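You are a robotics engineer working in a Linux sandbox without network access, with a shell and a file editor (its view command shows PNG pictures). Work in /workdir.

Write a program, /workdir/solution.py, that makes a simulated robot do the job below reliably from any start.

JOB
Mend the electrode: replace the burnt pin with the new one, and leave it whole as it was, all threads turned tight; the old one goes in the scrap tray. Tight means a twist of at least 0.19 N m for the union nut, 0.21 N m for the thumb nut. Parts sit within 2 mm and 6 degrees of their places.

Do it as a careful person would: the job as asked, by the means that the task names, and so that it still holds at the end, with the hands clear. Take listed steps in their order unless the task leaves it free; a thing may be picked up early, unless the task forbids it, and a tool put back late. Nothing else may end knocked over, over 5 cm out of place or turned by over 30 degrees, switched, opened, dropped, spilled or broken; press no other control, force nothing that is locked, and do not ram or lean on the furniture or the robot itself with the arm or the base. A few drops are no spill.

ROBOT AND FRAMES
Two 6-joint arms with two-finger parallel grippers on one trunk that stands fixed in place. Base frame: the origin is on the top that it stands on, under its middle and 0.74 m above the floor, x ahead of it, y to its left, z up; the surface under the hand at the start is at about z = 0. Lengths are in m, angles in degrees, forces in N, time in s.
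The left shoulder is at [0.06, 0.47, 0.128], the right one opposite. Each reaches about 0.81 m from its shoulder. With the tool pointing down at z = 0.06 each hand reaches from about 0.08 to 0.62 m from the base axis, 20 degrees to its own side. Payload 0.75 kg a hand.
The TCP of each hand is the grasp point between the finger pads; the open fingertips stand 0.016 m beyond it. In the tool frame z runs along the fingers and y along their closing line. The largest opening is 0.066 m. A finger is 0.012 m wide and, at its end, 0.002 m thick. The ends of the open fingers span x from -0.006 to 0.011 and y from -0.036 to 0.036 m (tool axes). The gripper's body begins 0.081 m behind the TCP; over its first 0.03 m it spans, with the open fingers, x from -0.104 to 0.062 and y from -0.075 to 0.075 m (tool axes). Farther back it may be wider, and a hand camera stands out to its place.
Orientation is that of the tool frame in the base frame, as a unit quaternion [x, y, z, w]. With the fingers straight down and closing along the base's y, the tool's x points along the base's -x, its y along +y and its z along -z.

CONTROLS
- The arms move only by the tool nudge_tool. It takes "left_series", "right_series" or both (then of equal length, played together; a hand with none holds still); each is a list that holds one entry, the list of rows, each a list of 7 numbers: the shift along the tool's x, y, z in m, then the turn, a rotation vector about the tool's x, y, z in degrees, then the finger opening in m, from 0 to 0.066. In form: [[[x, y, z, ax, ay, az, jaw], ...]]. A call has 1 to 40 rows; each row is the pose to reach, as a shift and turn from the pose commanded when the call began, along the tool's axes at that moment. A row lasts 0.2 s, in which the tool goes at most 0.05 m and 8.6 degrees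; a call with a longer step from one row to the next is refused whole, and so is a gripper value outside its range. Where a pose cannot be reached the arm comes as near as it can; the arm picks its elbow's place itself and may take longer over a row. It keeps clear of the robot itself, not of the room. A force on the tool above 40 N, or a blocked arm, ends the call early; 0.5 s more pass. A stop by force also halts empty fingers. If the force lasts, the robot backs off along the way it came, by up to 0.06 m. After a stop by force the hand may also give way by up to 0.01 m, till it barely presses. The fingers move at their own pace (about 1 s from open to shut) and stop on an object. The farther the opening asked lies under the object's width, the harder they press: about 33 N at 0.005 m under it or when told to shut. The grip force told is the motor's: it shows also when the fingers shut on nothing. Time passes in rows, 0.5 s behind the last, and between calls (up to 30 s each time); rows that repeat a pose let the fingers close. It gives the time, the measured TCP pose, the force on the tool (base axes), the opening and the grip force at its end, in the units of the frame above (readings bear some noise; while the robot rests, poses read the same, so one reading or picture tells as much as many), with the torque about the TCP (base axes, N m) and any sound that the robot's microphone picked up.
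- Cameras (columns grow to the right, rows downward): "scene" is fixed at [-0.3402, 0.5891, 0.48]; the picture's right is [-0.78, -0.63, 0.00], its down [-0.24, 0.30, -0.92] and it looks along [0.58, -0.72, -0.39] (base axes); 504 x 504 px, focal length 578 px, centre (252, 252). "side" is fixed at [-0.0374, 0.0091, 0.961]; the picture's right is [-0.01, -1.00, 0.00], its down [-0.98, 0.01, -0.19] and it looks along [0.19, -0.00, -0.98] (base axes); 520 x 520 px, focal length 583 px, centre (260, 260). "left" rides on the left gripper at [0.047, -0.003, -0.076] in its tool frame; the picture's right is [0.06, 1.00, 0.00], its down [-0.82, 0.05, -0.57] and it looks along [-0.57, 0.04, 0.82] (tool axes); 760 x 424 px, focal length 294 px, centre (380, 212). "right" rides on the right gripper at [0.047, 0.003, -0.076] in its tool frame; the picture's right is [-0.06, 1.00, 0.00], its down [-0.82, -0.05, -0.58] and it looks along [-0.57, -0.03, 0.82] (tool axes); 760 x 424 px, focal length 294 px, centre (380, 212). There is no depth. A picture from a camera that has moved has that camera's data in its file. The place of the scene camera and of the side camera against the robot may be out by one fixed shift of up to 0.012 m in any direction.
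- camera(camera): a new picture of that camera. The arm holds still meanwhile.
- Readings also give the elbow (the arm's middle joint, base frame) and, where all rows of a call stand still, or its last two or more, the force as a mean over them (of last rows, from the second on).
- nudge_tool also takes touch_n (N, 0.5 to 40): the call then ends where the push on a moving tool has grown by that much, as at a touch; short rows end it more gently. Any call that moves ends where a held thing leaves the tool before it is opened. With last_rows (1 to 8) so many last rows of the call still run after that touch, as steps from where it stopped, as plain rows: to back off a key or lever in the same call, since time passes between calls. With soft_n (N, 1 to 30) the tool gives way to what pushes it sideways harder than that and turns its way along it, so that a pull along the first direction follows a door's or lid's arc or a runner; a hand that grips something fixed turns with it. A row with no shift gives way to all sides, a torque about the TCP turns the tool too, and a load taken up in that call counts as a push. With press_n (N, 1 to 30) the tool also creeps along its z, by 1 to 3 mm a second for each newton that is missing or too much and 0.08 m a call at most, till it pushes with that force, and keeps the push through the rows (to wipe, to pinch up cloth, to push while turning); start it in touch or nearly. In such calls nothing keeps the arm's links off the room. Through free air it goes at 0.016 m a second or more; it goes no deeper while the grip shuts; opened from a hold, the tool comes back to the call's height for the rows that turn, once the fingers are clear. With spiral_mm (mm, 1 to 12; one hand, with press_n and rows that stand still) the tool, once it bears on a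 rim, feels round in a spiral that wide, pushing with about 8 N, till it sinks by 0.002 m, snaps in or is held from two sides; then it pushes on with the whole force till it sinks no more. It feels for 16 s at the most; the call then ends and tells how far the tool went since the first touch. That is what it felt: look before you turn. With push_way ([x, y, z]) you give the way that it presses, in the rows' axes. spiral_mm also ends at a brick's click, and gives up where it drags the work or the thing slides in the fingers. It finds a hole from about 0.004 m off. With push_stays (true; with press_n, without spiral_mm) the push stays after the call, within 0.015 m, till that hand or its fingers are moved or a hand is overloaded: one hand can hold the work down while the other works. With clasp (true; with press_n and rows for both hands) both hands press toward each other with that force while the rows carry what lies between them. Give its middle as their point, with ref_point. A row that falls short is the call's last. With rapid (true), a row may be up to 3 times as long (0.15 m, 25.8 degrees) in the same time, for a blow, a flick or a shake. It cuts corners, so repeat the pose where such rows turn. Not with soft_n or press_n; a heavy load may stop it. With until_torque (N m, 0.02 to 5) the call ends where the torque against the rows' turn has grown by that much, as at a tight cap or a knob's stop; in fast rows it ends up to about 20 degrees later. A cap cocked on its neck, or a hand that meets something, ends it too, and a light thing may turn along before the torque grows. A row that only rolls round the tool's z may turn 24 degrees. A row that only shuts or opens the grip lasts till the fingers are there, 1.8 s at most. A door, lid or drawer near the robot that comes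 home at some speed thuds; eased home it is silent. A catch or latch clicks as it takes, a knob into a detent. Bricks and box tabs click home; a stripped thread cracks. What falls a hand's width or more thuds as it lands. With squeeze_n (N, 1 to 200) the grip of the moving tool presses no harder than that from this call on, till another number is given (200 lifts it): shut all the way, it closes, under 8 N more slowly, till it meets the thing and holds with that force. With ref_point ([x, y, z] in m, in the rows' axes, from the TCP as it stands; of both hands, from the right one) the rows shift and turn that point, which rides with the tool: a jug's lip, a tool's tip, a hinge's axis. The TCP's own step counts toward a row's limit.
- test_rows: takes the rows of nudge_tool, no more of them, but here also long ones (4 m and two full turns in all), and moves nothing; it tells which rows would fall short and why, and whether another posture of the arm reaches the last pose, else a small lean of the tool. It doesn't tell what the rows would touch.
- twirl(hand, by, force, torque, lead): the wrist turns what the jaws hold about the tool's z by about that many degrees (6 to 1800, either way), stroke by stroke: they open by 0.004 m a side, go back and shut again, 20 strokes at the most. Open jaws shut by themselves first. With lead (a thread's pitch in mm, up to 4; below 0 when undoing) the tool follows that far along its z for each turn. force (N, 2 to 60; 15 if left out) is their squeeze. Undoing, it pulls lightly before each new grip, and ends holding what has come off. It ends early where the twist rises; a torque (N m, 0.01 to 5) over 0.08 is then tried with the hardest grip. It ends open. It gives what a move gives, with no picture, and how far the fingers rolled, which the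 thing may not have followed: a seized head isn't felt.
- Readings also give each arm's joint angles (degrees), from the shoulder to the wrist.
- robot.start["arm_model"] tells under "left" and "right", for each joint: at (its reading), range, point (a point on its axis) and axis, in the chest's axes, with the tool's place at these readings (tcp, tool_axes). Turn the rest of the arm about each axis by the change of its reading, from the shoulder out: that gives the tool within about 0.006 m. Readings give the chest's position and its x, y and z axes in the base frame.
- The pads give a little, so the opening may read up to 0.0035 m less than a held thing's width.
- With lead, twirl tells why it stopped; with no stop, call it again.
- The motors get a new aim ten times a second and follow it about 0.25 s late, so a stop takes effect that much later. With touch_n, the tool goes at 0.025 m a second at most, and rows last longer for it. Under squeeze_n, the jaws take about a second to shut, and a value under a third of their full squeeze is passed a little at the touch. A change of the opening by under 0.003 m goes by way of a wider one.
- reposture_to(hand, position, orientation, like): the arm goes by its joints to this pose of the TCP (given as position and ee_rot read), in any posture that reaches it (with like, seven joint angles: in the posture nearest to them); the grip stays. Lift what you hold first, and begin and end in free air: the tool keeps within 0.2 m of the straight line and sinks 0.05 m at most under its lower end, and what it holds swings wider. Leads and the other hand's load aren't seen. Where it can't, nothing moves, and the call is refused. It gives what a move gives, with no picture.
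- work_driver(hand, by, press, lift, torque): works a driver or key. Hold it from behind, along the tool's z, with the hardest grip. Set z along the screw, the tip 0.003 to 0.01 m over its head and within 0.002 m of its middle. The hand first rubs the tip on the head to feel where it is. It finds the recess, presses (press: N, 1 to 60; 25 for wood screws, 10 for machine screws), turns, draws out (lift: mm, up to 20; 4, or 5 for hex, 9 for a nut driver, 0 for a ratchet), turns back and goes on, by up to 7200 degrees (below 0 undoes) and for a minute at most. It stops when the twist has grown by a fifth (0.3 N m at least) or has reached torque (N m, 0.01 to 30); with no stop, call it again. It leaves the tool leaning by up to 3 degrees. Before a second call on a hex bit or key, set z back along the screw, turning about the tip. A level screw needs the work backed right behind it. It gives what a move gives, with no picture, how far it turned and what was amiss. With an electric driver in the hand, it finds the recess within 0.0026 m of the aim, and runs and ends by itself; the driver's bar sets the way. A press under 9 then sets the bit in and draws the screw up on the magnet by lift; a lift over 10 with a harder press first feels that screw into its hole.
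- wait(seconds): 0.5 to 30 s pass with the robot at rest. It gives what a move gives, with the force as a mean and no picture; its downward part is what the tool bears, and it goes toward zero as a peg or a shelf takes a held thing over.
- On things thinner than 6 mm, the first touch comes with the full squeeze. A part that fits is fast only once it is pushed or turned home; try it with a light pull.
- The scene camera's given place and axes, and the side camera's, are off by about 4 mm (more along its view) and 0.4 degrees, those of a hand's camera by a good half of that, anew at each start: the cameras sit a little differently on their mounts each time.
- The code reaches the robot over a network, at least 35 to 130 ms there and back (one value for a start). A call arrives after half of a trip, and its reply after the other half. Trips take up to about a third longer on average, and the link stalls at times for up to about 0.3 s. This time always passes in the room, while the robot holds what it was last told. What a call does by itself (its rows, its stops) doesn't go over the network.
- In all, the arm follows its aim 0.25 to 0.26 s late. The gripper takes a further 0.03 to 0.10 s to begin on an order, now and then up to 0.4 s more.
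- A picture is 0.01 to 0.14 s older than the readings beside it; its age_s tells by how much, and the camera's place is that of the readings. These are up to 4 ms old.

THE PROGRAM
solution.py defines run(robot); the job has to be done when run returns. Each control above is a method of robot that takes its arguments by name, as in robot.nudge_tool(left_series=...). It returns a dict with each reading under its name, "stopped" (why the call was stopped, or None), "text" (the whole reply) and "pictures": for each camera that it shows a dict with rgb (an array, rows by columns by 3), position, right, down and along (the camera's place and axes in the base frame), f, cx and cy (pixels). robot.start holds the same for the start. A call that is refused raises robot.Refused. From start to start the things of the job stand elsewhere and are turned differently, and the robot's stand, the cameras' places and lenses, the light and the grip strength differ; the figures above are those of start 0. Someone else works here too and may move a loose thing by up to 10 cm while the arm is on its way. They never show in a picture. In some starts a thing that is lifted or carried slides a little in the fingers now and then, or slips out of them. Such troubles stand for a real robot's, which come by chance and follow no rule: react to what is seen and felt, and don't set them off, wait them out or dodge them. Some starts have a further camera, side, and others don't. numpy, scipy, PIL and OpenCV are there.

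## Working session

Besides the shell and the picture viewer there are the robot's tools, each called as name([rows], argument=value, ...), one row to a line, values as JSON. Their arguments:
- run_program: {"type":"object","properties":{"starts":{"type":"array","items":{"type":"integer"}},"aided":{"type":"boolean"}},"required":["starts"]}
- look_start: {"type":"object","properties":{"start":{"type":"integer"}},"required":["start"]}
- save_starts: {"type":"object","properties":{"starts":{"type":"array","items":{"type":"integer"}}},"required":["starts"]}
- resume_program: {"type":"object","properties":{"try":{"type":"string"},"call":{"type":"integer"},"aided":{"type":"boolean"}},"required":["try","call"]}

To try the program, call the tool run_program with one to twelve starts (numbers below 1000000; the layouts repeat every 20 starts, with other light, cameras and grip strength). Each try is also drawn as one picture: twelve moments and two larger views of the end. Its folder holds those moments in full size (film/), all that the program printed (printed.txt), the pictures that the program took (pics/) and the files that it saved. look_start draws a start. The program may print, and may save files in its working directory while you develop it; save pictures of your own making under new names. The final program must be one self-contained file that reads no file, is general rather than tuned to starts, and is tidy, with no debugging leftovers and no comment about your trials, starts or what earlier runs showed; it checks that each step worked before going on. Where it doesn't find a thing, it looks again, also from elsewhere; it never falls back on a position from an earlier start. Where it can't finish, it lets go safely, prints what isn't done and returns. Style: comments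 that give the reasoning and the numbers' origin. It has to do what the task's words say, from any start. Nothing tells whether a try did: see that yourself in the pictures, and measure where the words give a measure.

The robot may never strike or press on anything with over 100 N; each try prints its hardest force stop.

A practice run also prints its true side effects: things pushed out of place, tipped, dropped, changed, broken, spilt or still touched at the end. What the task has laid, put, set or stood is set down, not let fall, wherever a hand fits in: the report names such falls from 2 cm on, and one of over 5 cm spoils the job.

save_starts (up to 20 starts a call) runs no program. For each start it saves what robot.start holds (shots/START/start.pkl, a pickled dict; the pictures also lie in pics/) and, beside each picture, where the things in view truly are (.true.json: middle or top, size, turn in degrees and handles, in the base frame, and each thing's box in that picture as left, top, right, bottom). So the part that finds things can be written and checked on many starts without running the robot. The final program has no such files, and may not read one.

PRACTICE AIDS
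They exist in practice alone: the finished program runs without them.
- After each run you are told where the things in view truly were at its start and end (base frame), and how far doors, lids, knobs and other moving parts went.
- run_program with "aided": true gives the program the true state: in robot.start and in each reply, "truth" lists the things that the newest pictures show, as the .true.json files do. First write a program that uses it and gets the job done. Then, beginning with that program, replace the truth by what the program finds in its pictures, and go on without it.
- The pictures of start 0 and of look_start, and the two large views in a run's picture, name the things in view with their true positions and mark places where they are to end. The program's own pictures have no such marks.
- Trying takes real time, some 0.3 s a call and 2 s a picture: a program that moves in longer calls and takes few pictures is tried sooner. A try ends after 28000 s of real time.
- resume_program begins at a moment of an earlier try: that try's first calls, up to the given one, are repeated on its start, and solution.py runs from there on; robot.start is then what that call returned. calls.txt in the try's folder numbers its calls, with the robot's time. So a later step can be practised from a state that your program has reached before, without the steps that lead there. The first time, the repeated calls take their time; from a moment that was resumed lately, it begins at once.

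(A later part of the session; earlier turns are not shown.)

View /workdir/runs/040_start203/film.png

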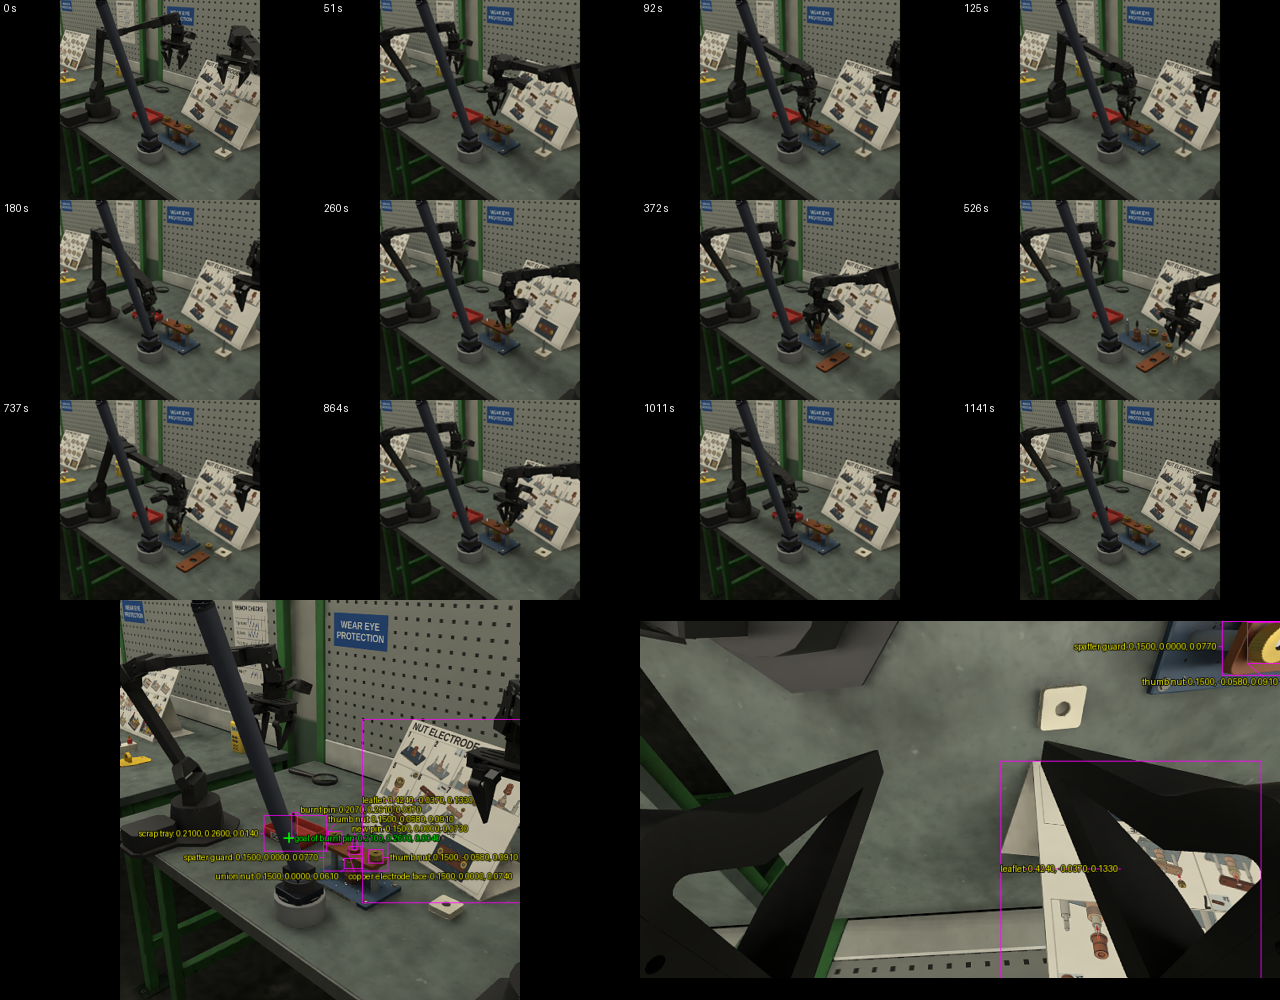

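```bash
cd /workdir && cmp solution.py dev/final_v2.txt && echo same && wc -l solution.py && ls runs | tail -12
```

```text
same
1808 solution.py
036_start48
036_start52
036_start55
037_start43
038_start52
039_start43
040_start200
040_start201
040_start202
040_start203
040_start204
040_start205
```

```bash
cd /workdir && cat dev/p6_job.py
```

```text
# ---------------------------------------------------------------- the job

SLOW = 0.006          # m a row, for a part that slides on a stud, on the pin or in the bore
ON_AXIS = (0.004, 1)  # so near its own axis, at any height, a part is guided by the jig


class Job(Scene):

    # ---- choosing grips and places

    def roomiest(self, arm, jaw, choices, points, room=0.005):
        """Of (tool pose, drawback) pairs, the one that best weighs the room for the hand, on its way straight
        down too, against the drawback (in m of room). None if none is within reach and leaves the
        gripper's body that `room`."""
        points = points[np.linalg.norm(points[:, :2] - choices[0][0][:2, 3], axis=1) < 0.25]
        rated = []
        for tool, drawback in choices:
            fingers, body = np.min([hand_gaps(raised(tool, height), jaw, points)
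                                    for height in np.arange(0, 0.08, 0.015)], axis=0)
            if fingers > 0.001 and body > room:
                rated.append((2 * min(fingers, 0.006) + min(body, 0.02) - drawback, tool))
        rated.sort(key=lambda pair: -pair[0])
        return next((tool for _, tool in rated
                     if all(arm.posture(raised(tool, height)) is not None for height in (0, 0.1))), None)

    def hold_for(self, arm, part, T, in_hand, room=0.005):
        """The tool pose for the part at T, turned about the vertical in any way that makes no difference to it."""
        choices = []
        for spin in np.arange(0, 360, part.period or 30) * DEG:
            yaw = spin if part.period else spin - yaw_of(T @ inv(in_hand))
            tool = upright(T[:3, 3], yaw) @ pose(rot=T[:3, :3]) @ inv(in_hand)
            # Turned a little toward the far side, the last joint has the most room and the camera a free view.
            drawback = 0.002 * abs(wrap(yaw_of(tool) + arm.side * 10 * DEG))
            choices.append((tool, drawback + (0.05 if part.period and arm.holding and spin else 0)))
        return self.roomiest(arm, part.jaw, choices, self.obstacles(part), room)

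    def grip_for(self, arm, part):
        """The grip from above for a part that stands; None if it has fallen over or is hemmed in."""
        if not isinstance(part, Part) or tilt_of(part.T) > UPRIGHT:
            return None
        return self.hold_for(arm, part, upright(part.T[:3, 3], yaw_of(part.T)), part.upright_hold)

    def free_places(self, arm, part):
        """Poses for the part on bare bench on the arm's side, the nearest first. Each leaves 25 mm for the
        fingers all round, and 40 mm to the bench's border. A fallen part may roll, and needs a leaning hand:
        for it, places come first that are 80 mm from all things and a hand's length from the tall ones."""
        points = self.obstacles(part)
        taken = cKDTree(points[points[:, 2] < 0.15, :2])
        cells = self.bench.cells[::2, ::2].reshape(-1, 3)
        cells = cells[((cells - self.jig.place)[:, 1] * arm.side > 0) & (self.bench.room_at(cells) > 0.05)]
        room = taken.query(cells[:, :2])[0]
        cost = np.linalg.norm(cells - part.place * [1, 1, 0], axis=1)
        if tilt_of(part.T) > UPRIGHT:
            from_tall = cKDTree(points[points[:, 2] > 0.04, :2]).query(cells[:, :2])[0]
            cost += 5 * (np.maximum(0.08 - room, 0) + np.maximum(0.18 - from_tall, 0))
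        for cell in cells[room > 0.03][np.argsort(cost[room > 0.03])]:
            for spin in (0, np.pi / 2)[:2 if part.period else 1]:
                T = upright(cell, yaw_of(self.jig.T) + spin)
                outline = apply(T, part.cloud[::3])
                if self.bench.room_at(outline).min() > 0.04 and taken.query(outline[:, :2])[0].min() > 0.025:
                    yield T

    def place_for(self, arm):
        """A pose on the bench for the held part, as nearly upright as the hand has ample room for. From
        there a squat part tips on toward its foot by itself."""
        part = arm.holding
        part.T = arm.tool @ arm.in_hand
        held = tilt_of(part.T)
        # It is turned back from where its top points; one that is upside down, from where the hand leans.
        top = part.T[:2, 2] if held < np.pi - UPRIGHT else -arm.tool[:2, 2]
        level = turn(np.arctan2(top[1], top[0]) * UP)
        places = list(itertools.islice(self.free_places(arm, part), 0, 300, 1 if held < UPRIGHT else 20))
        for tilt in np.arange(max(held - 110 * DEG, 0), max(held, UPRIGHT), 4 * DEG):
            rot = level @ turn([0, tilt - held, 0]) @ level.T @ part.T[:3, :3]
            for place in places:
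                T = place if part.period else part.resting(place[:3, 3], 0, rot)
                if self.hold_for(arm, part, T, arm.in_hand, 0.018 if held < UPRIGHT else 0.008) is not None:
                    return T
        raise Trouble(f'there is no room on the bench for the {part.name}')

    # ---- taking up

    def hover(self, arm, thing):
        """A picture from over the thing; from over its grip if it is a part that stands."""
        grip = self.grip_for(arm, thing)
        if grip is not None:
            return self.look_down(arm, grip[:3, 3] + 0.045 * UP, yaw_of(grip))
        return self.look_down(arm, thing.place + (0.035 + thing.size) * UP, -arm.side * np.pi / 2)

    def confirm(self, thing, lean):
        """The arm for the thing, if a picture from over it shows it where it should be. That is the nearer
        arm, reckoned from `lean` to the left of the thing."""
        arm = self.arm_near(thing.place + [0, lean, 0])
        if not arm.practised:
            self.calibrate(arm)
        view = self.hover(arm, thing)
        return arm if view and self.measure(view, thing) else None

    def locate(self, thing, lean=0.0):
        """Makes sure where the thing is now, and gives the arm for it. While it is being looked for, it
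        counts as being nowhere."""
        was, looked = thing.T, []
        arm = None if thing.astray else self.confirm(thing, lean)
        if arm:
            return arm
        thing.T = None
        try:
            for place in self.likely_places(thing, was):
                if all(np.linalg.norm(place - other) > 0.01 for other in looked):
                    looked.append(place)
                    arm = self.inspect(thing, place) and self.confirm(thing, lean)
                    if arm:
                        return arm
                    thing.T = None
            raise Trouble(f'the {thing.name} is nowhere to be seen')
        finally:
            thing.astray = not arm
            thing.T = thing.T if arm else was

    def grasp(self, arm, part, grip):
        """Brings the open fingers straight down round the part."""
        arm.jaw = part.jaw
        shift, angle = arm.miss(grip)
        if np.hypot(*shift[:2]) > 0.008 or angle > 8 * DEG:
            self.travel(arm, raised(grip, 0.04))
        arm.settle(raised(grip, max(arm.tool[2, 3] - grip[2, 3], 0)), 2 * MM)
        arm.move(grip, step=0.008, touch_n=25)
        short = max(arm.tool[2, 3] - grip[2, 3], 0)
        if short > 0.007:
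            raise Trouble(f'the fingers do not get down to the {part.name}')
        # With the fingertips within 2 mm of the bench, a correction downward would only build up force.
        arm.settle(raised(grip, short) if self.gap(arm, arm.tool) < GRAZE + 0.002 else grip, 0.8 * MM, touch_n=25)

    def close_on(self, arm, part):
        arm.set_jaw(0)
        if not -0.0045 < arm.opening - part.width < 0.002:   # the pads give by up to 3.5 mm
            raise Trouble(f'the fingers did not close on the {part.name}')
        arm.holding, arm.in_hand = part, inv(arm.tool) @ part.T
        arm.in_hand[1, 3] -= apply(arm.in_hand, np.array([0, 0, part.belly]))[1]   # the fingers centre it

    def take(self, part, lean=0.0):
        """Finds the part, stands it up or unscrews it as need be, and lifts it clear. Gives the arm."""
        for _ in range(7):
            arm = self.locate(part, lean)
            grip = self.grip_for(arm, part)
            if grip is not None:
                break
            part.astray = True   # whatever comes of it, it has to be looked at afresh
            self.stand_up(arm, part)
        else:
            raise Trouble(f'the {part.name} will not stand')
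        part.T = upright(part.T[:3, 3], yaw_of(part.T))
        on_jig = self.at_seat(part, within=ON_AXIS)
        self.grasp(arm, part, grip)
        if on_jig and part.pitch:
            self.unscrew(arm, part)
        elif on_jig or self.measure(self.look(arm), part):   # a loose part may have been moved meanwhile
            self.close_on(arm, part)
        else:
            raise Trouble(f'the {part.name} is not between the fingers')
        if on_jig:
            self.draw_off(arm)
        else:
            arm.move(raised(arm.tool, 0.02), step=SLOW)
        return arm

    def draw_off(self, arm):
        """Lifts the held part along its axis till it is free. Rubbing on the loose part inside it, it can take
        that one along; so partway up it is moved round in a small circle, which lets that drop back."""
        part = arm.holding
        foot = arm.tool @ arm.in_hand

        def tool_at(height):
            return pose([*(self.jig.T @ part.seat)[:2, 3], height], foot[:3, :3]) @ inv(arm.in_hand)

        inner = next((other for other in self.core[self.core.index(part) + 1:] if self.at_seat(other)), None) \
            if part in self.core else None
        partway = tool_at(part.seat[2, 3] + part.parted)
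        for again in range(3):
            if inner and (again or arm.tool[2, 3] < partway[2, 3]):
                arm.move(partway, step=SLOW, free=not again, touch_n=12 if again else 30)
                arm.move(*(pose([0.0015 * np.cos(a), 0.0015 * np.sin(a), 0]) @ partway
                           for a in np.arange(9) * np.pi / 4), free=False)
                arm.settle(partway, 0.8 * MM)
            arm.move(tool_at(part.free + (0.02 if inner else 0.008)), step=SLOW)   # from there the inner one shows
            if not inner or self.seated(self.look(arm), inner):
                return
        inner.astray = True

    def stand_up(self, arm, part):
        """Grips a fallen part with the hand leaning toward its top, and sets it down on free bench with the
        hand leaning the other way; that turns it by up to 110 degrees. One that stands hemmed in is
        fetched out in the same way."""
        part.T = raised(part.T, max(-apply(part.T, part.cloud)[:, 2].min(), 0))   # pictures tell depth least well
        tilt, axis = tilt_of(part.T), part.T[:3, 2]
        headings = [np.arctan2(axis[1], axis[0])] if np.sin(tilt) > np.sin(UPRIGHT) else np.arange(12) * np.pi / 6
        if part.period:
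            headings = [yaw_of(part.T), yaw_of(part.T) + np.pi]
        shifts = (0, -0.01, -0.02) if part in self.pins else (0,)   # along a pin's shank, clear of its head
        # Close by something, the hand can bank round a round part that lies, and come down off its middle:
        # of the 7 mm that each finger has to spare, 2 mm are enough.
        banks = (0, -20 * DEG, 20 * DEG) if len(headings) == 1 else (0,)
        choices = [(pose(apply(part.T, (part.belly + shift) * UP), turn(bank * axis))
                    @ leaning([0, 0, 0], heading, lean, flip) @ pose([0, aside, 0] - PAD),
                    0.06 * abs(min(tilt, 45 * DEG) - lean) + 0.2 * abs(shift) + 0.03 * abs(bank) + 2 * abs(aside))
                   for heading, flip, lean, shift, bank, aside in itertools.product(
                       headings, (0, np.pi), np.arange(-45, 46, 7.5) * DEG, shifts, banks, (0, -0.005, 0.005))]
        grip = self.roomiest(arm, part.jaw, choices, self.obstacles(part))
        if grip is None:
            return self.make_room(arm, part)
        self.grasp(arm, part, grip)
        self.close_on(arm, part)
        arm.move(raised(arm.tool, 0.02), step=SLOW)
        self.put_aside(arm)

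    def make_room(self, arm, part):
        """Takes away a loose part that stands within a finger's width of this one; else this one has to move."""
        for other in self.known(part):
            if box_gap(apply(inv(part.T) @ other.T, other.cloud), part.low, part.high) < 0.012 \
                    and not self.at_seat(other, within=ON_AXIS) and self.grip_for(arm, other) is not None:
                return self.lay_aside(other)
        self.drag_out(arm, part)

    def drag_out(self, arm, part):
        """Draws a part that the fingers can't get round 30 mm toward open bench, with their shut tips on its
        top or in its hole. On one that lies they come down behind its top, which rolls it out ahead of them."""
        points, outline = self.obstacles(part), apply(part.T, part.cloud)
        taken = cKDTree(points[(points[:, 2] > outline[:, 2].min() + 0.003) & (points[:, 2] < 0.15), :2])
        way = max((0.03 * turn(a * UP)[0] for a in np.arange(16) * np.pi / 8), key=lambda way: sum(
            np.minimum(taken.query((outline + share * way)[:, :2])[0], 0.03).mean() for share in (0.3, 1)))
        top = np.r_[part.place[:2], outline[np.linalg.norm((outline - part.place)[:, :2], axis=1) < 0.025, 2].max()]
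        if np.sin(tilt_of(part.T)) > np.sin(UPRIGHT):
            top -= way / 0.03 * 0.35 * part.width
        tool = self.roomiest(arm, 0, [(leaning(top, heading, lean) @ pose([-PAD[0], 0, -TIP]), 0.02 * abs(lean))
                                      for heading in np.arange(12) * np.pi / 6 for lean in (0, 30 * DEG, -30 * DEG)],
                             points)
        if tool is None:
            raise Trouble(f'the fingers have no room to get at the {part.name}')
        arm.jaw = 0
        self.travel(arm, raised(tool, 0.02))
        arm.settle(raised(tool, 0.01), MM)
        self.lower(arm, raised(tool, -0.004))
        arm.move(raised(arm.tool, -0.002), pose(way) @ raised(arm.tool, -0.002), step=0.003, free=False, touch_n=20)
        self.withdraw(arm)

    # ---- setting down

    def check_hold(self, view):
        """Finds how the part sits in the fingers. It can slide along the pads and swing about the line
        between them; where it doesn't show as it was, all such slides and swings are tried."""
        arm, part = view.arm, view.arm.holding
        about_pads = adjoint(inv(arm.in_hand) @ pose(PAD))
        doubt = about_pads @ spread([1.5, 0.4, 2], [0.7, 3, 0.7]) @ about_pads.T

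        def fit_from(swing, x, z):
            in_hand = pose(PAD + [x * MM, 0, z * MM], turn([0, swing * DEG, 0])) @ pose(-PAD) @ arm.in_hand
            return view.match(inv(arm.lens) @ in_hand, doubt, part.shape, (), False)

        def best(starts):
            return max((fit_from(*start) for start in starts), key=lambda fit: fit.score)

        # A slide along a pin or a sleeve changes few of its edges, so that is always tried.
        fit, slid = fit_from(0, 0, 0), best((0, 0, z) for z in (-5, 5, 10, 15))
        fit = slid if slid.score > fit.score + 4 else fit
        if fit.share < FOUND + 0.04:
            swung = best(itertools.product((-24, -12, 0, 12, 24), (-5, 0, 5), (-5, 0, 5, 10)))
            fit = swung if swung.share > fit.share + 0.15 else fit   # the best of so many gains 0.1 by chance
        if fit.share > FOUND - 0.08:
            arm.in_hand = arm.lens @ fit.T

    def lower(self, arm, tool):
        """Goes straight down to the tool pose and 1.5 mm beyond; tells how far above it the hand was held up."""
        for _ in range(3):
            before = arm.tool[2, 3]
            arm.move(raised(tool, -0.0015), step=0.005, free=False, touch_n=15)
            if arm.tool[2, 3] < tool[2, 3] + 0.0005 or arm.tool[2, 3] > before - 0.001:
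                break
        return arm.tool[2, 3] - tool[2, 3]

    def put(self, arm, T, entry, within):
        """Brings the part to T, straight down from `entry` above it, where it is lined up to `within`, and
        lets go. Tells whether it got there; if not, it is still held."""
        part = arm.holding
        tool = self.hold_for(arm, part, T, arm.in_hand)
        if tool is not None:
            self.travel(arm, raised(tool, entry))
            self.check_hold(self.look(arm))
            tool = self.hold_for(arm, part, T, arm.in_hand)
        if tool is None:
            return False
        if arm.miss(tool)[1] > 8 * DEG:
            self.travel(arm, raised(tool, entry))
        arm.settle(raised(tool, entry), within)
        # A part that has not gone home on the jig stands 5 mm high or more; on the bench, what could be in
        # the way is at least as thick as the guard.
        if self.lower(arm, tool) > (0.003 if self.at_seat(part, T, ON_AXIS) else 0.007):
            return False
        self.release(arm)
        return True

    def release(self, arm):
        part, arm.holding = arm.holding, None
        part.T = arm.tool @ arm.in_hand
        arm.set_jaw(part.jaw)

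    def withdraw(self, arm):
        """Straight up, till the fingers are above what they have let go of."""
        arm.move(raised(arm.tool, max(0.04, CRUISE + TIP - arm.tool[2, 3])), step=0.01)

    def put_aside(self, arm):
        """Sets the held part on free bench. A place where it meets something is kept clear of from then on."""
        for _ in range(3):
            T = self.place_for(arm)
            done = self.put(arm, T, 0.012, 2 * MM)
            self.withdraw(arm)
            if done:
                return
            self.things.append(Thing('something', [Solid(0, 28, 15, '', hollow=True)], T=pose(T[:3, 3] * [1, 1, 0])))
        raise Trouble(f'the {arm.holding.name} cannot be set down')

    # ---- threads

    def stroke(self, arm):
        """The range of the last joint through which the hand can roll here, clear of the trunk and the leaflet."""
        points = np.vstack([apply(self.trunk.T, self.trunk.cloud), self.bench.cloud])
        ends = []
        for way in (-1, 1):
            angle = 0
            while abs(arm.rolled + angle + way * 3 * DEG) < 166 * DEG and hand_gaps(
                    arm.tool @ upright([0, 0, 0], angle + way * 3 * DEG), WIDE_OPEN, points)[1] > MARGIN:
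                angle += way * 3 * DEG
            ends.append(arm.rolled + angle)
        if ends[1] - ends[0] < np.pi / 2:
            raise Trouble('the hand has no room to turn')
        return ends

    def centre(self, arm, nut, turns, within=0.8 * MM, offset=0.0):
        """Sets the open fingers round the nut as it stands so many turns above its seat."""
        height = nut.grip + nut.pitch * np.clip(turns, 0, nut.turns_on)
        arm.settle(fingers_down((self.jig.T @ nut.seat)[:3, 3] + height * UP, yaw_of(arm.tool)) @ pose([-offset, 0, 0]),
                   within)

    def unscrew(self, arm, nut):
        """Undoes the nut, stroke by stroke, till it follows a light pull. Ends holding it."""
        loosely, start = nut.width + 0.007, arm.rolled
        low, high = self.stroke(arm)
        for more in (0, 0.9, 0.9, 0.9):
            goal = max(nut.turns_on + 0.4, nut.undone + more)
            while nut.undone < goal - 0.01:
                angle = min(high - low, (goal - nut.undone) * 2 * np.pi)
                arm.roll(low + angle - arm.rolled, loosely)
                self.centre(arm, nut, nut.undone, 1.2 * MM)
                arm.roll(-angle, 0, nut.pitch * angle / (2 * np.pi))
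                if arm.opening < nut.width - 0.0045:
                    raise Trouble(f'the fingers missed the {nut.name}')
                nut.undone += angle / (2 * np.pi)
            arm.roll(start - arm.rolled, loosely)
            self.centre(arm, nut, nut.turns_on, offset=PAD[0])
            nut.T = self.jig.T @ nut.loose
            self.close_on(arm, nut)
            # The soft arm may trail by 6 mm, so a free nut rises by at least half of this.
            held = arm.tool
            arm.move(raised(held, 0.012), step=SLOW, free=False, touch_n=20)
            if arm.tool[2, 3] > held[2, 3] + 0.005:
                return
            arm.move(held, free=False)
            arm.holding = None
        raise Trouble(f'the {nut.name} does not come off')

    def screw_on(self, arm, nut):
        """Runs the nut down till the twist rises, then tightens it in small steps."""
        loosely, turns, idle = nut.width + 0.007, 0, []
        low, high = self.stroke(arm)
        angle = high - low
        # The thread may take up to one turn to catch. Strokes that can reach the seat go at half the speed,
        # since a stop takes effect 0.25 s late.
        while turns < nut.turns_on + 2.5:
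            arm.roll(low - arm.rolled, loosely)
            self.centre(arm, nut, nut.turns_on - max(turns - 0.5, 0), 1.2 * MM)
            turns += angle / (2 * np.pi)
            nut.undone = max(nut.turns_on - turns, 0)
            if not arm.roll(angle, 0, -nut.pitch * angle / (2 * np.pi), until_torque=0.1,
                            rate=(23 if turns < nut.turns_on - 0.3 else 12) * DEG):
                turns -= (high - arm.rolled) / (2 * np.pi)
                if turns > nut.turns_on - 0.6:
                    break
            else:
                idle.append(arm.torque)
        else:
            raise Trouble(f'the {nut.name} does not run down')
        self.tighten(arm, nut, max(np.median(idle), 0) if idle else 0.05, (low + high) / 2)

    def tighten(self, arm, nut, idle, middle):
        """The twist is the wrist's torque less that of free running. It is brought 0.1 N m above what is asked,
        five times the reading's noise. It grows by about 0.017 N m a degree."""
        for _ in range(3):
            arm.roll(middle - 30 * DEG - arm.rolled, nut.width + 0.007)
            self.centre(arm, nut, 0, offset=PAD[0])   # off the pads' middle, the nut walks out under this load
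            arm.set_jaw(0)
            twists = [0.0]
            while arm.rolled < middle + 30 * DEG and np.mean(twists[-2:]) < nut.tight + 0.1:
                arm.roll(np.clip((nut.tight + 0.1 - twists[-1]) / 0.035, 1.5, 5) * DEG, 0, hold=2)
                twists.append(arm.torque - idle)
            arm.set_jaw(nut.jaw)
            if max(np.convolve(twists, [0.5, 0.5], 'valid')) > nut.tight + 0.06:
                return
        raise Trouble(f'the {nut.name} does not come tight')

    # ---- the steps

    def lay_aside(self, part):
        arm = self.take(part, -self.tray_side * 0.02)
        self.put_aside(arm)
        self.locate(part)

    def scrap(self, pin):
        """Stands the pin in the tray, and looks at both afterwards. One that fell in is set down anew."""
        if pin.astray or not self.in_tray(pin):
            self.locate(self.tray)
            arm = self.take(pin, self.tray_side * 0.09)
            if not self.put(arm, upright(self.tray.T[:3, 3] * [1, 1, 0] + TRAY_FLOOR * UP), 0.03, 2 * MM):
                raise Trouble(f'the {pin.name} does not go down into the tray')
            self.withdraw(arm)
        self.locate(self.tray)
        self.locate(pin)
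        if not self.in_tray(pin):
            raise Trouble(f'the {pin.name} is not in the tray')

    def in_tray(self, pin):
        return (np.abs(apply(inv(self.tray.T) @ pin.T, pin.cloud))[:, :2] < self.tray.high[:2]).all()

    def install(self, part):
        arm = self.take(part)
        T = self.jig.T @ part.loose
        for _ in range(3):
            if self.put(arm, T, part.free + 0.004 - T[2, 3], 0.4 * MM):
                break
            if self.at_seat(part, arm.tool @ arm.in_hand, ON_AXIS):
                self.draw_off(arm)
        else:
            raise Trouble(f'the {part.name} does not go down into its place')
        if part.pitch:
            part.undone = part.turns_on
            self.screw_on(arm, part)
        self.withdraw(arm)
        part.T = self.jig.T @ part.seat
        view = self.hover(arm, part)
        if not (view and self.seated(view, part)):
            part.astray = True
            raise Trouble(f'the {part.name} is not on its seat')

    def free_hand(self, arm):
        """After trouble: a part still held is left on the jig if it is caught there, else set on the bench."""
        part = arm.holding
        if part:
            part.T = arm.tool @ arm.in_hand
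            caught = self.at_seat(part, within=ON_AXIS) and part.T[2, 3] < part.free - 0.003
            if arm.opening > 0.003 and not caught:
                try:
                    return self.put_aside(arm)
                except Slipped:
                    part.T = arm.tool @ arm.in_hand
                except Trouble:   # with no better place, it goes down where it is
                    arm.move(raised(arm.tool, -apply(arm.tool @ arm.in_hand, part.cloud)[:, 2].min()),
                             step=SLOW, free=False, touch_n=12)
            self.release(arm)
            part.astray = True
        elif arm.jaw == 0:
            arm.set_jaw(arm.opening + 0.01)
        self.withdraw(arm)

    def do(self, step, part):
        for _ in range(5):
            try:
                return step(part)
            except Trouble as trouble:
                print(f'{trouble}; trying again')
                if self.busy:
                    self.free_hand(self.busy)
        raise Trouble(f'gave up on the {part.name}')

    def steps(self):
        """Off from the top down, on again in the reverse order. The first step makes sure of the new pin
        before anything is taken apart, and the last is a check of the tray."""
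        self.tray_side = np.sign((self.tray.place - self.jig.place)[1])
        nuts = sorted(self.thumb_nuts, key=lambda nut: -self.tray_side * nut.place[1])
        covers = [*nuts, self.guard, self.union_nut, self.face, self.sleeve]
        return [(self.locate, self.new_pin), *((self.lay_aside, part) for part in covers), (self.scrap, self.old_pin),
                *((self.install, part) for part in [self.new_pin, *covers[::-1]]), (self.scrap, self.old_pin)]

    def leave(self):
        """Lets go of whatever is still held, and takes the hand away from the work."""
        arm = self.busy
        if arm:
            if arm.holding or arm.jaw == 0:
                self.free_hand(arm)
            self.rest(arm)


def run(robot):
    job, steps = Job(robot), None
    try:
        job.survey()
        steps = job.steps()
        while steps:
            job.do(*steps[0])
            steps.pop(0)
        print('The electrode is mended, and the burnt pin is in the scrap tray.')
    except Exception as trouble:   # whatever it was, the hand has to let go and leave
        left = ', '.join(f'{step.__name__.replace("_", " ")} {part.name}' for step, part in steps or ())
        print(f'Stopped: {trouble}. Not done: {left or "the whole job"}.')
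    try:
        job.leave()
    except Trouble as trouble:
        print(f'The hand could not be taken away: {trouble}.')
```

```bash
cd /workdir && cat dev/p4_things.py
```

```text
# ---------------------------------------------------------------- the things of the job

# Hues in degrees. The bench and the steel parts have too little colour to count as any of them.
RED, BROWN, COPPER, BRASS = (-12, 11), (12, 32), (12, 36), (34, 66)


class Thing:
    """A thing with its shape, its pose T (None while unknown), its tint, the tilts in degrees that it
    can rest at, and the turn after which it looks the same (0 if it is round)."""

    def __init__(self, name, shape, tint=None, rests=(0,), period=0, T=None):
        self.name, self.shape, self.tint, self.rests, self.period, self.T = name, shape, tint, rests, period, T
        self.astray = False   # true when it has fallen, or is for another reason not at T
        self.clouds = [solid.cloud() for solid in shape]
        self.cloud = np.vstack(self.clouds)
        self.low, self.high = self.cloud.min(0), self.cloud.max(0)
        self.middle = (self.low + self.high) / 2
        self.size = np.linalg.norm(self.high - self.middle)

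    @property
    def place(self):
        return apply(self.T, self.middle)

    def resting(self, xy, floor, rot):
        """Its pose when it lies turned by rot on a floor of that height, with its middle over xy."""
        return pose([*(xy[:2] - (rot @ self.middle)[:2]), floor - (self.cloud @ rot[2]).min()], rot)

    def turns(self, tilt):
        """The ways it can be turned at this tilt, close enough for a fit to bridge the gaps."""
        period = self.period if tilt % 180 == 0 else 360
        return [turn(yaw * DEG * UP) @ turn([0, tilt * DEG, 0])
                for yaw in np.arange(0, max(period, 1), 10 if self.size > 0.03 else 20)]


class Part(Thing):
    """A part of the electrode. In mm: its seat on the jig (x, z), the height at which its foot comes
    free of the rest, its width between the fingers, the TCP's height over its foot for a grip from
    above, the height of the place to grip it by when it has fallen over, and the lift at which the
    loose part inside it, if taken along, can still drop back. A nut has a thread: its pitch in mm
    and the number of turns."""

    def __init__(self, name, shape, tint, rests, seat, free, width, grip, belly, parted=0, thread=None, tight=0,
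                 period=0):
        super().__init__(name, shape, tint, rests, period)
        self.seat = pose([seat[0] * MM, 0, seat[1] * MM])
        self.free, self.width, self.grip, self.belly, self.parted = np.array([free, width, grip, belly, parted]) * MM
        self.pitch, self.turns_on = (thread[0] * MM, thread[1]) if thread else (0, 0)
        # Where it comes to rest when it is dropped into place: a nut on the start of its thread.
        self.loose = raised(self.seat, self.pitch * self.turns_on)
        # In the tool's frame when it is gripped from above, on the middle of the pads.
        self.upright_hold = inv(fingers_down([PAD[0], 0, self.grip], 0))
        self.undone = 0.0   # turns from its seat
        self.jaw, self.tight = min(self.width + 0.014, WIDE_OPEN), tight

    def gap(self, T, points):
        """How near it comes at pose T to the points or to the bench."""
        lowest = apply(T, corners(self.low, self.high))[:, 2].min()
        return min(box_gap(apply(inv(T), points), self.low, self.high), lowest)


# All sizes are in mm, measured from hand camera pictures taken from several sides. The jig's frame is on
# the bench under the electrode's axis, with x along the plate.
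STUDS = (58, -58)
PLATE_TOP, TRAY_FLOOR, HOLDER_FLOOR = 10 * MM, 4 * MM, 4 * MM
JIG = [Solid(0, 9.3, 1.5, 'tb', core=(84, 54)),                                            # plate
       Solid(10, 26, 21, ''), Solid(26, 59.9, 14.9, 'th', holes=[(0, 0, 8.9)]),            # the electrode's body
       *(Solid(10, 11, 7.4, 't', at=(x, y)) for x in (-75, 75) for y in (-45, 45)),        # washers
       *(Solid(10, 72, 8, 'tbs', at=(x, 0)) for x in STUDS),                               # posts
       *(Solid(72, 96.8, 3.9, 't', at=(x, 0), r_top=3) for x in STUDS)]                    # their threads
TRAY = [Solid(0, 3.9, 8, '', core=(57, 42)), Solid(0, 27.5, 8, 't', core=(57, 42), hollow=True)]
HOLDER = [Solid(0, 16, 5, 'tbh', core=(20, 20), holes=[(0, 0, 8.8)])]
PIN = [Solid(0, 10, 8, 'tbs'), Solid(10, 56, 5, 's'), Solid(56, 66, 5, 'st', r_top=1.2)]
SLEEVE = [Solid(0, 24, 8, 'tbshu', holes=[(0, 0, 5.45)])]
FACE = [Solid(0, 3.6, 14.75, 'tbsu', holes=[(0, 0, 8.9)]), Solid(3.6, 27.8, 11.9, 'tbsh', holes=[(0, 0, 5.75)])]
UNION_NUT = [Solid(0, 12, 20.7, 'bsu', holes=[(0, 0, 15.4)]), Solid(12, 17.9, 20.7, 'tshu', holes=[(0, 0, 12.8)])]
GUARD = [Solid(0, 9.6, 6.9, 'tbh', core=(65, 18), holes=[(0, 0, 14.2)] + [(x, 0, 4.8) for x in STUDS])]
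THUMB_NUT = [Solid(0, 6, 8.9, 'tbsu', holes=[(0, 0, 4.4)]), Solid(6, 17.9, 13.7, 'tbsh', holes=[(0, 0, 4.4)])]
# The robot's trunk: a foot, and a pole that leans back by 1 in 3.
TRUNK = [Solid(0, 50, 48, ''), Solid(50, 95, 40, '')] + [
    Solid(z, z + 10, 19, '', at=((90 - z) / 3, 0)) for z in range(95, 500, 10)]
ARM_FOOT = [Solid(0, 60, 110, ''), Solid(60, 200, 75, '')]   # with the shoulder on it


# ---------------------------------------------------------------- room for the hand

TIP = 0.0155                            # the fingertips' z in the tool's frame
PAD = np.array([0.003, 0.0, 0.0115])    # the middle of the pads near the tips, which is where they bear
GRAZE = 0.004                           # the tips may graze the bench: they count as so much farther from it
# The gripper's body fills the span that the task gives only as a cross, as pictures of it show: the
# fingers' rail, the wrist with its bracket, and the camera.
HAND_BOXES = np.array([[[-28, -75, -112], [28, 75, -68]], [[-104, -32, -200], [45, 32, -81]],
                       [[30, -15, -110], [62, 15, -62]]]) * MM


def box_gap(points, low, high):
    """How near the points come to the box; below 0 if one is inside."""
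    out = np.maximum(low - points, points - high)
    return (np.linalg.norm(np.maximum(out, 0), axis=1) + np.minimum(out.max(1), 0)).min(initial=1)


def corners(low, high):
    return np.stack(np.meshgrid(*np.c_[low, high]), -1).reshape(-1, 3)


def hand_gaps(tool, jaw, points):
    """How near the fingers come to the points or to the bench, and how near the rest of the hand."""
    points = apply(inv(tool), points)
    x, y, z = points.T
    back = np.clip(TIP - z, 0, 0.09)   # the fingers widen from their tips by the slopes of FINGER_EDGES
    fingers = np.max([-0.001 - 0.37 * back - x, x - 0.0085 - 0.2 * back, z - TIP, -0.081 - z,
                      jaw / 2 - np.abs(y), np.abs(y) - jaw / 2 - 0.002 - 0.45 * back], axis=0)
    tips = apply(tool, corners([-0.001, -jaw / 2, TIP], [0.0085, jaw / 2, TIP]))
    return np.array([min(fingers.min(initial=1), tips[:, 2].min() + GRAZE),
                     min(min(box_gap(points, *box), apply(tool, corners(*box))[:, 2].min()) for box in HAND_BOXES)])


class Bench:
    """A map of where the bench is bare, in cells of 5 mm."""

    CELL, LOW, HIGH = 0.005, np.array([-0.3, -0.55]), np.array([0.6, 0.55])

    def __init__(self, views, jig, things):
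        x, y = np.meshgrid(*(np.arange(a, b, self.CELL) for a, b in zip(self.LOW, self.HIGH)), indexing='ij')
        self.cells = np.stack([x, y, 0 * x], -1)
        bare = np.zeros(x.shape, np.uint8)
        for view in views:
            back = inv(view.arm.camera(view))
            seen = apply(back, self.cells)
            ok = view.shows(seen)
            u, v = view.project(seen[ok]).round().astype(int).T
            bare[ok] |= self.bare_pixels(view, view.outline(apply(back @ jig.T, jig.cloud), 15))[v, u]
        # Under the known things the bench is taken to go on, since they are reckoned with by their shapes.
        for thing in things:
            points = apply(thing.T, thing.cloud)
            hull = cv2.convexHull(np.stack(self.index(points[points[:, 2] < 0.1])[::-1], 1).astype(np.int32))
            cv2.fillConvexPoly(bare, hull, 1)
            cv2.polylines(bare, [hull], True, 1, 5)
        bare = cv2.morphologyEx(bare, cv2.MORPH_CLOSE, np.ones((5, 5), np.uint8))
        self.room = cv2.distanceTransform(bare, cv2.DIST_L2, 5) * self.CELL
        # What is wider than 75 mm, half as much again as the holder, is the leaflet or lies beyond the bench.
        wide = cv2.morphologyEx(1 - bare, cv2.MORPH_OPEN, cv2.getStructuringElement(cv2.MORPH_ELLIPSE, (15, 15)))
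        self.foreign = cv2.dilate(wide, np.ones((3, 3)))
        # What else stands there is of unknown height. It is taken to rise from its border by 2 in 1, a little
        # steeper than the leaflet leans, up to the leaflet's 0.27 m. That faces the work, and its sides are upright.
        depth = cv2.distanceTransform(1 - bare, cv2.DIST_L2, 5)
        rows, middle = np.arange(len(bare))[:, None], self.index(jig.place[None])[0][0]
        ahead = rows - np.maximum.accumulate(np.where(wide & (rows > middle), 0, rows))
        behind = np.minimum.accumulate(np.where(wide & (rows < middle), len(bare), rows)[::-1])[::-1] - rows
        # Spread by 40 mm sideways, this also holds at the sides of a leaflet that is turned by 17 degrees.
        depth = np.maximum(depth, wide * cv2.dilate((ahead + behind).astype(np.float32), np.ones((1, 17))))
        heights = np.minimum(2 * self.CELL * depth, 0.27)[::3, ::3]
        beside = np.maximum(cv2.erode(heights, np.ones((3, 3))), self.CELL)
        self.cloud = np.vstack([(self.cells[::3, ::3] + (heights - down)[..., None] * UP)[heights - down >= beside]
                                for down in np.arange(0, 0.27, 0.035)])

    @staticmethod
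    def bare_pixels(view, near_jig):
        """The bench is the patch without edges that lies around the jig, and any other of the same colour."""
        smooth = ~cv2.dilate((view.slope > 0.035).astype(np.uint8), np.ones((3, 3))).astype(bool) & (view.blind == 0)
        count, labels, stats, _ = cv2.connectedComponentsWithStats(smooth.astype(np.uint8), connectivity=4)
        contact = np.bincount(labels[near_jig], minlength=count)
        large = [k for k in np.argsort(-contact) if k and stats[k, cv2.CC_STAT_AREA] > 1500]
        if not large or not contact[large[0]]:
            return np.zeros_like(smooth)
        colours = np.log([view.rgb[labels == k].mean(0) + 1 for k in large])
        return np.isin(labels, [k for k, colour in zip(large, colours)
                                if np.abs(colour - colours[0]).max() < 0.25 and np.ptp(colour - colours[0]) < 0.06])

    def foreign_pixels(self, view):
        """The pixels that show the leaflet's foot or what lies beyond the bench."""
        back = inv(view.arm.camera(view))
        to_camera = np.c_[back[:3, [1, 0]] * self.CELL, apply(back, np.r_[self.LOW, 0])]
        lens = np.c_[view.f * np.eye(3)[:, :2], [*view.centre, 1]]
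        return cv2.warpPerspective(self.foreign, lens @ to_camera, view.blind.shape[::-1], borderValue=1) > 0

    def index(self, points):
        return tuple(np.clip(((points[:, :2] - self.LOW) / self.CELL).round().astype(int),
                             0, np.array(self.cells.shape[:2]) - 1).T)

    def room_at(self, points):
        """How far the points are from the border of the bare bench."""
        return self.room[self.index(points)]

    def open_between(self, a, b):
        return not self.foreign[self.index(np.linspace(a, b, 50))].any()

    def surrounds(self, point, radius):
        """Whether much of a circle round the point is bare bench, as it is not round the leaflet's pictures."""
        a = np.arange(16) * np.pi / 8
        return (self.room_at(point[:2] + radius * np.c_[np.cos(a), np.sin(a)]) > 0).mean() > 0.45
```

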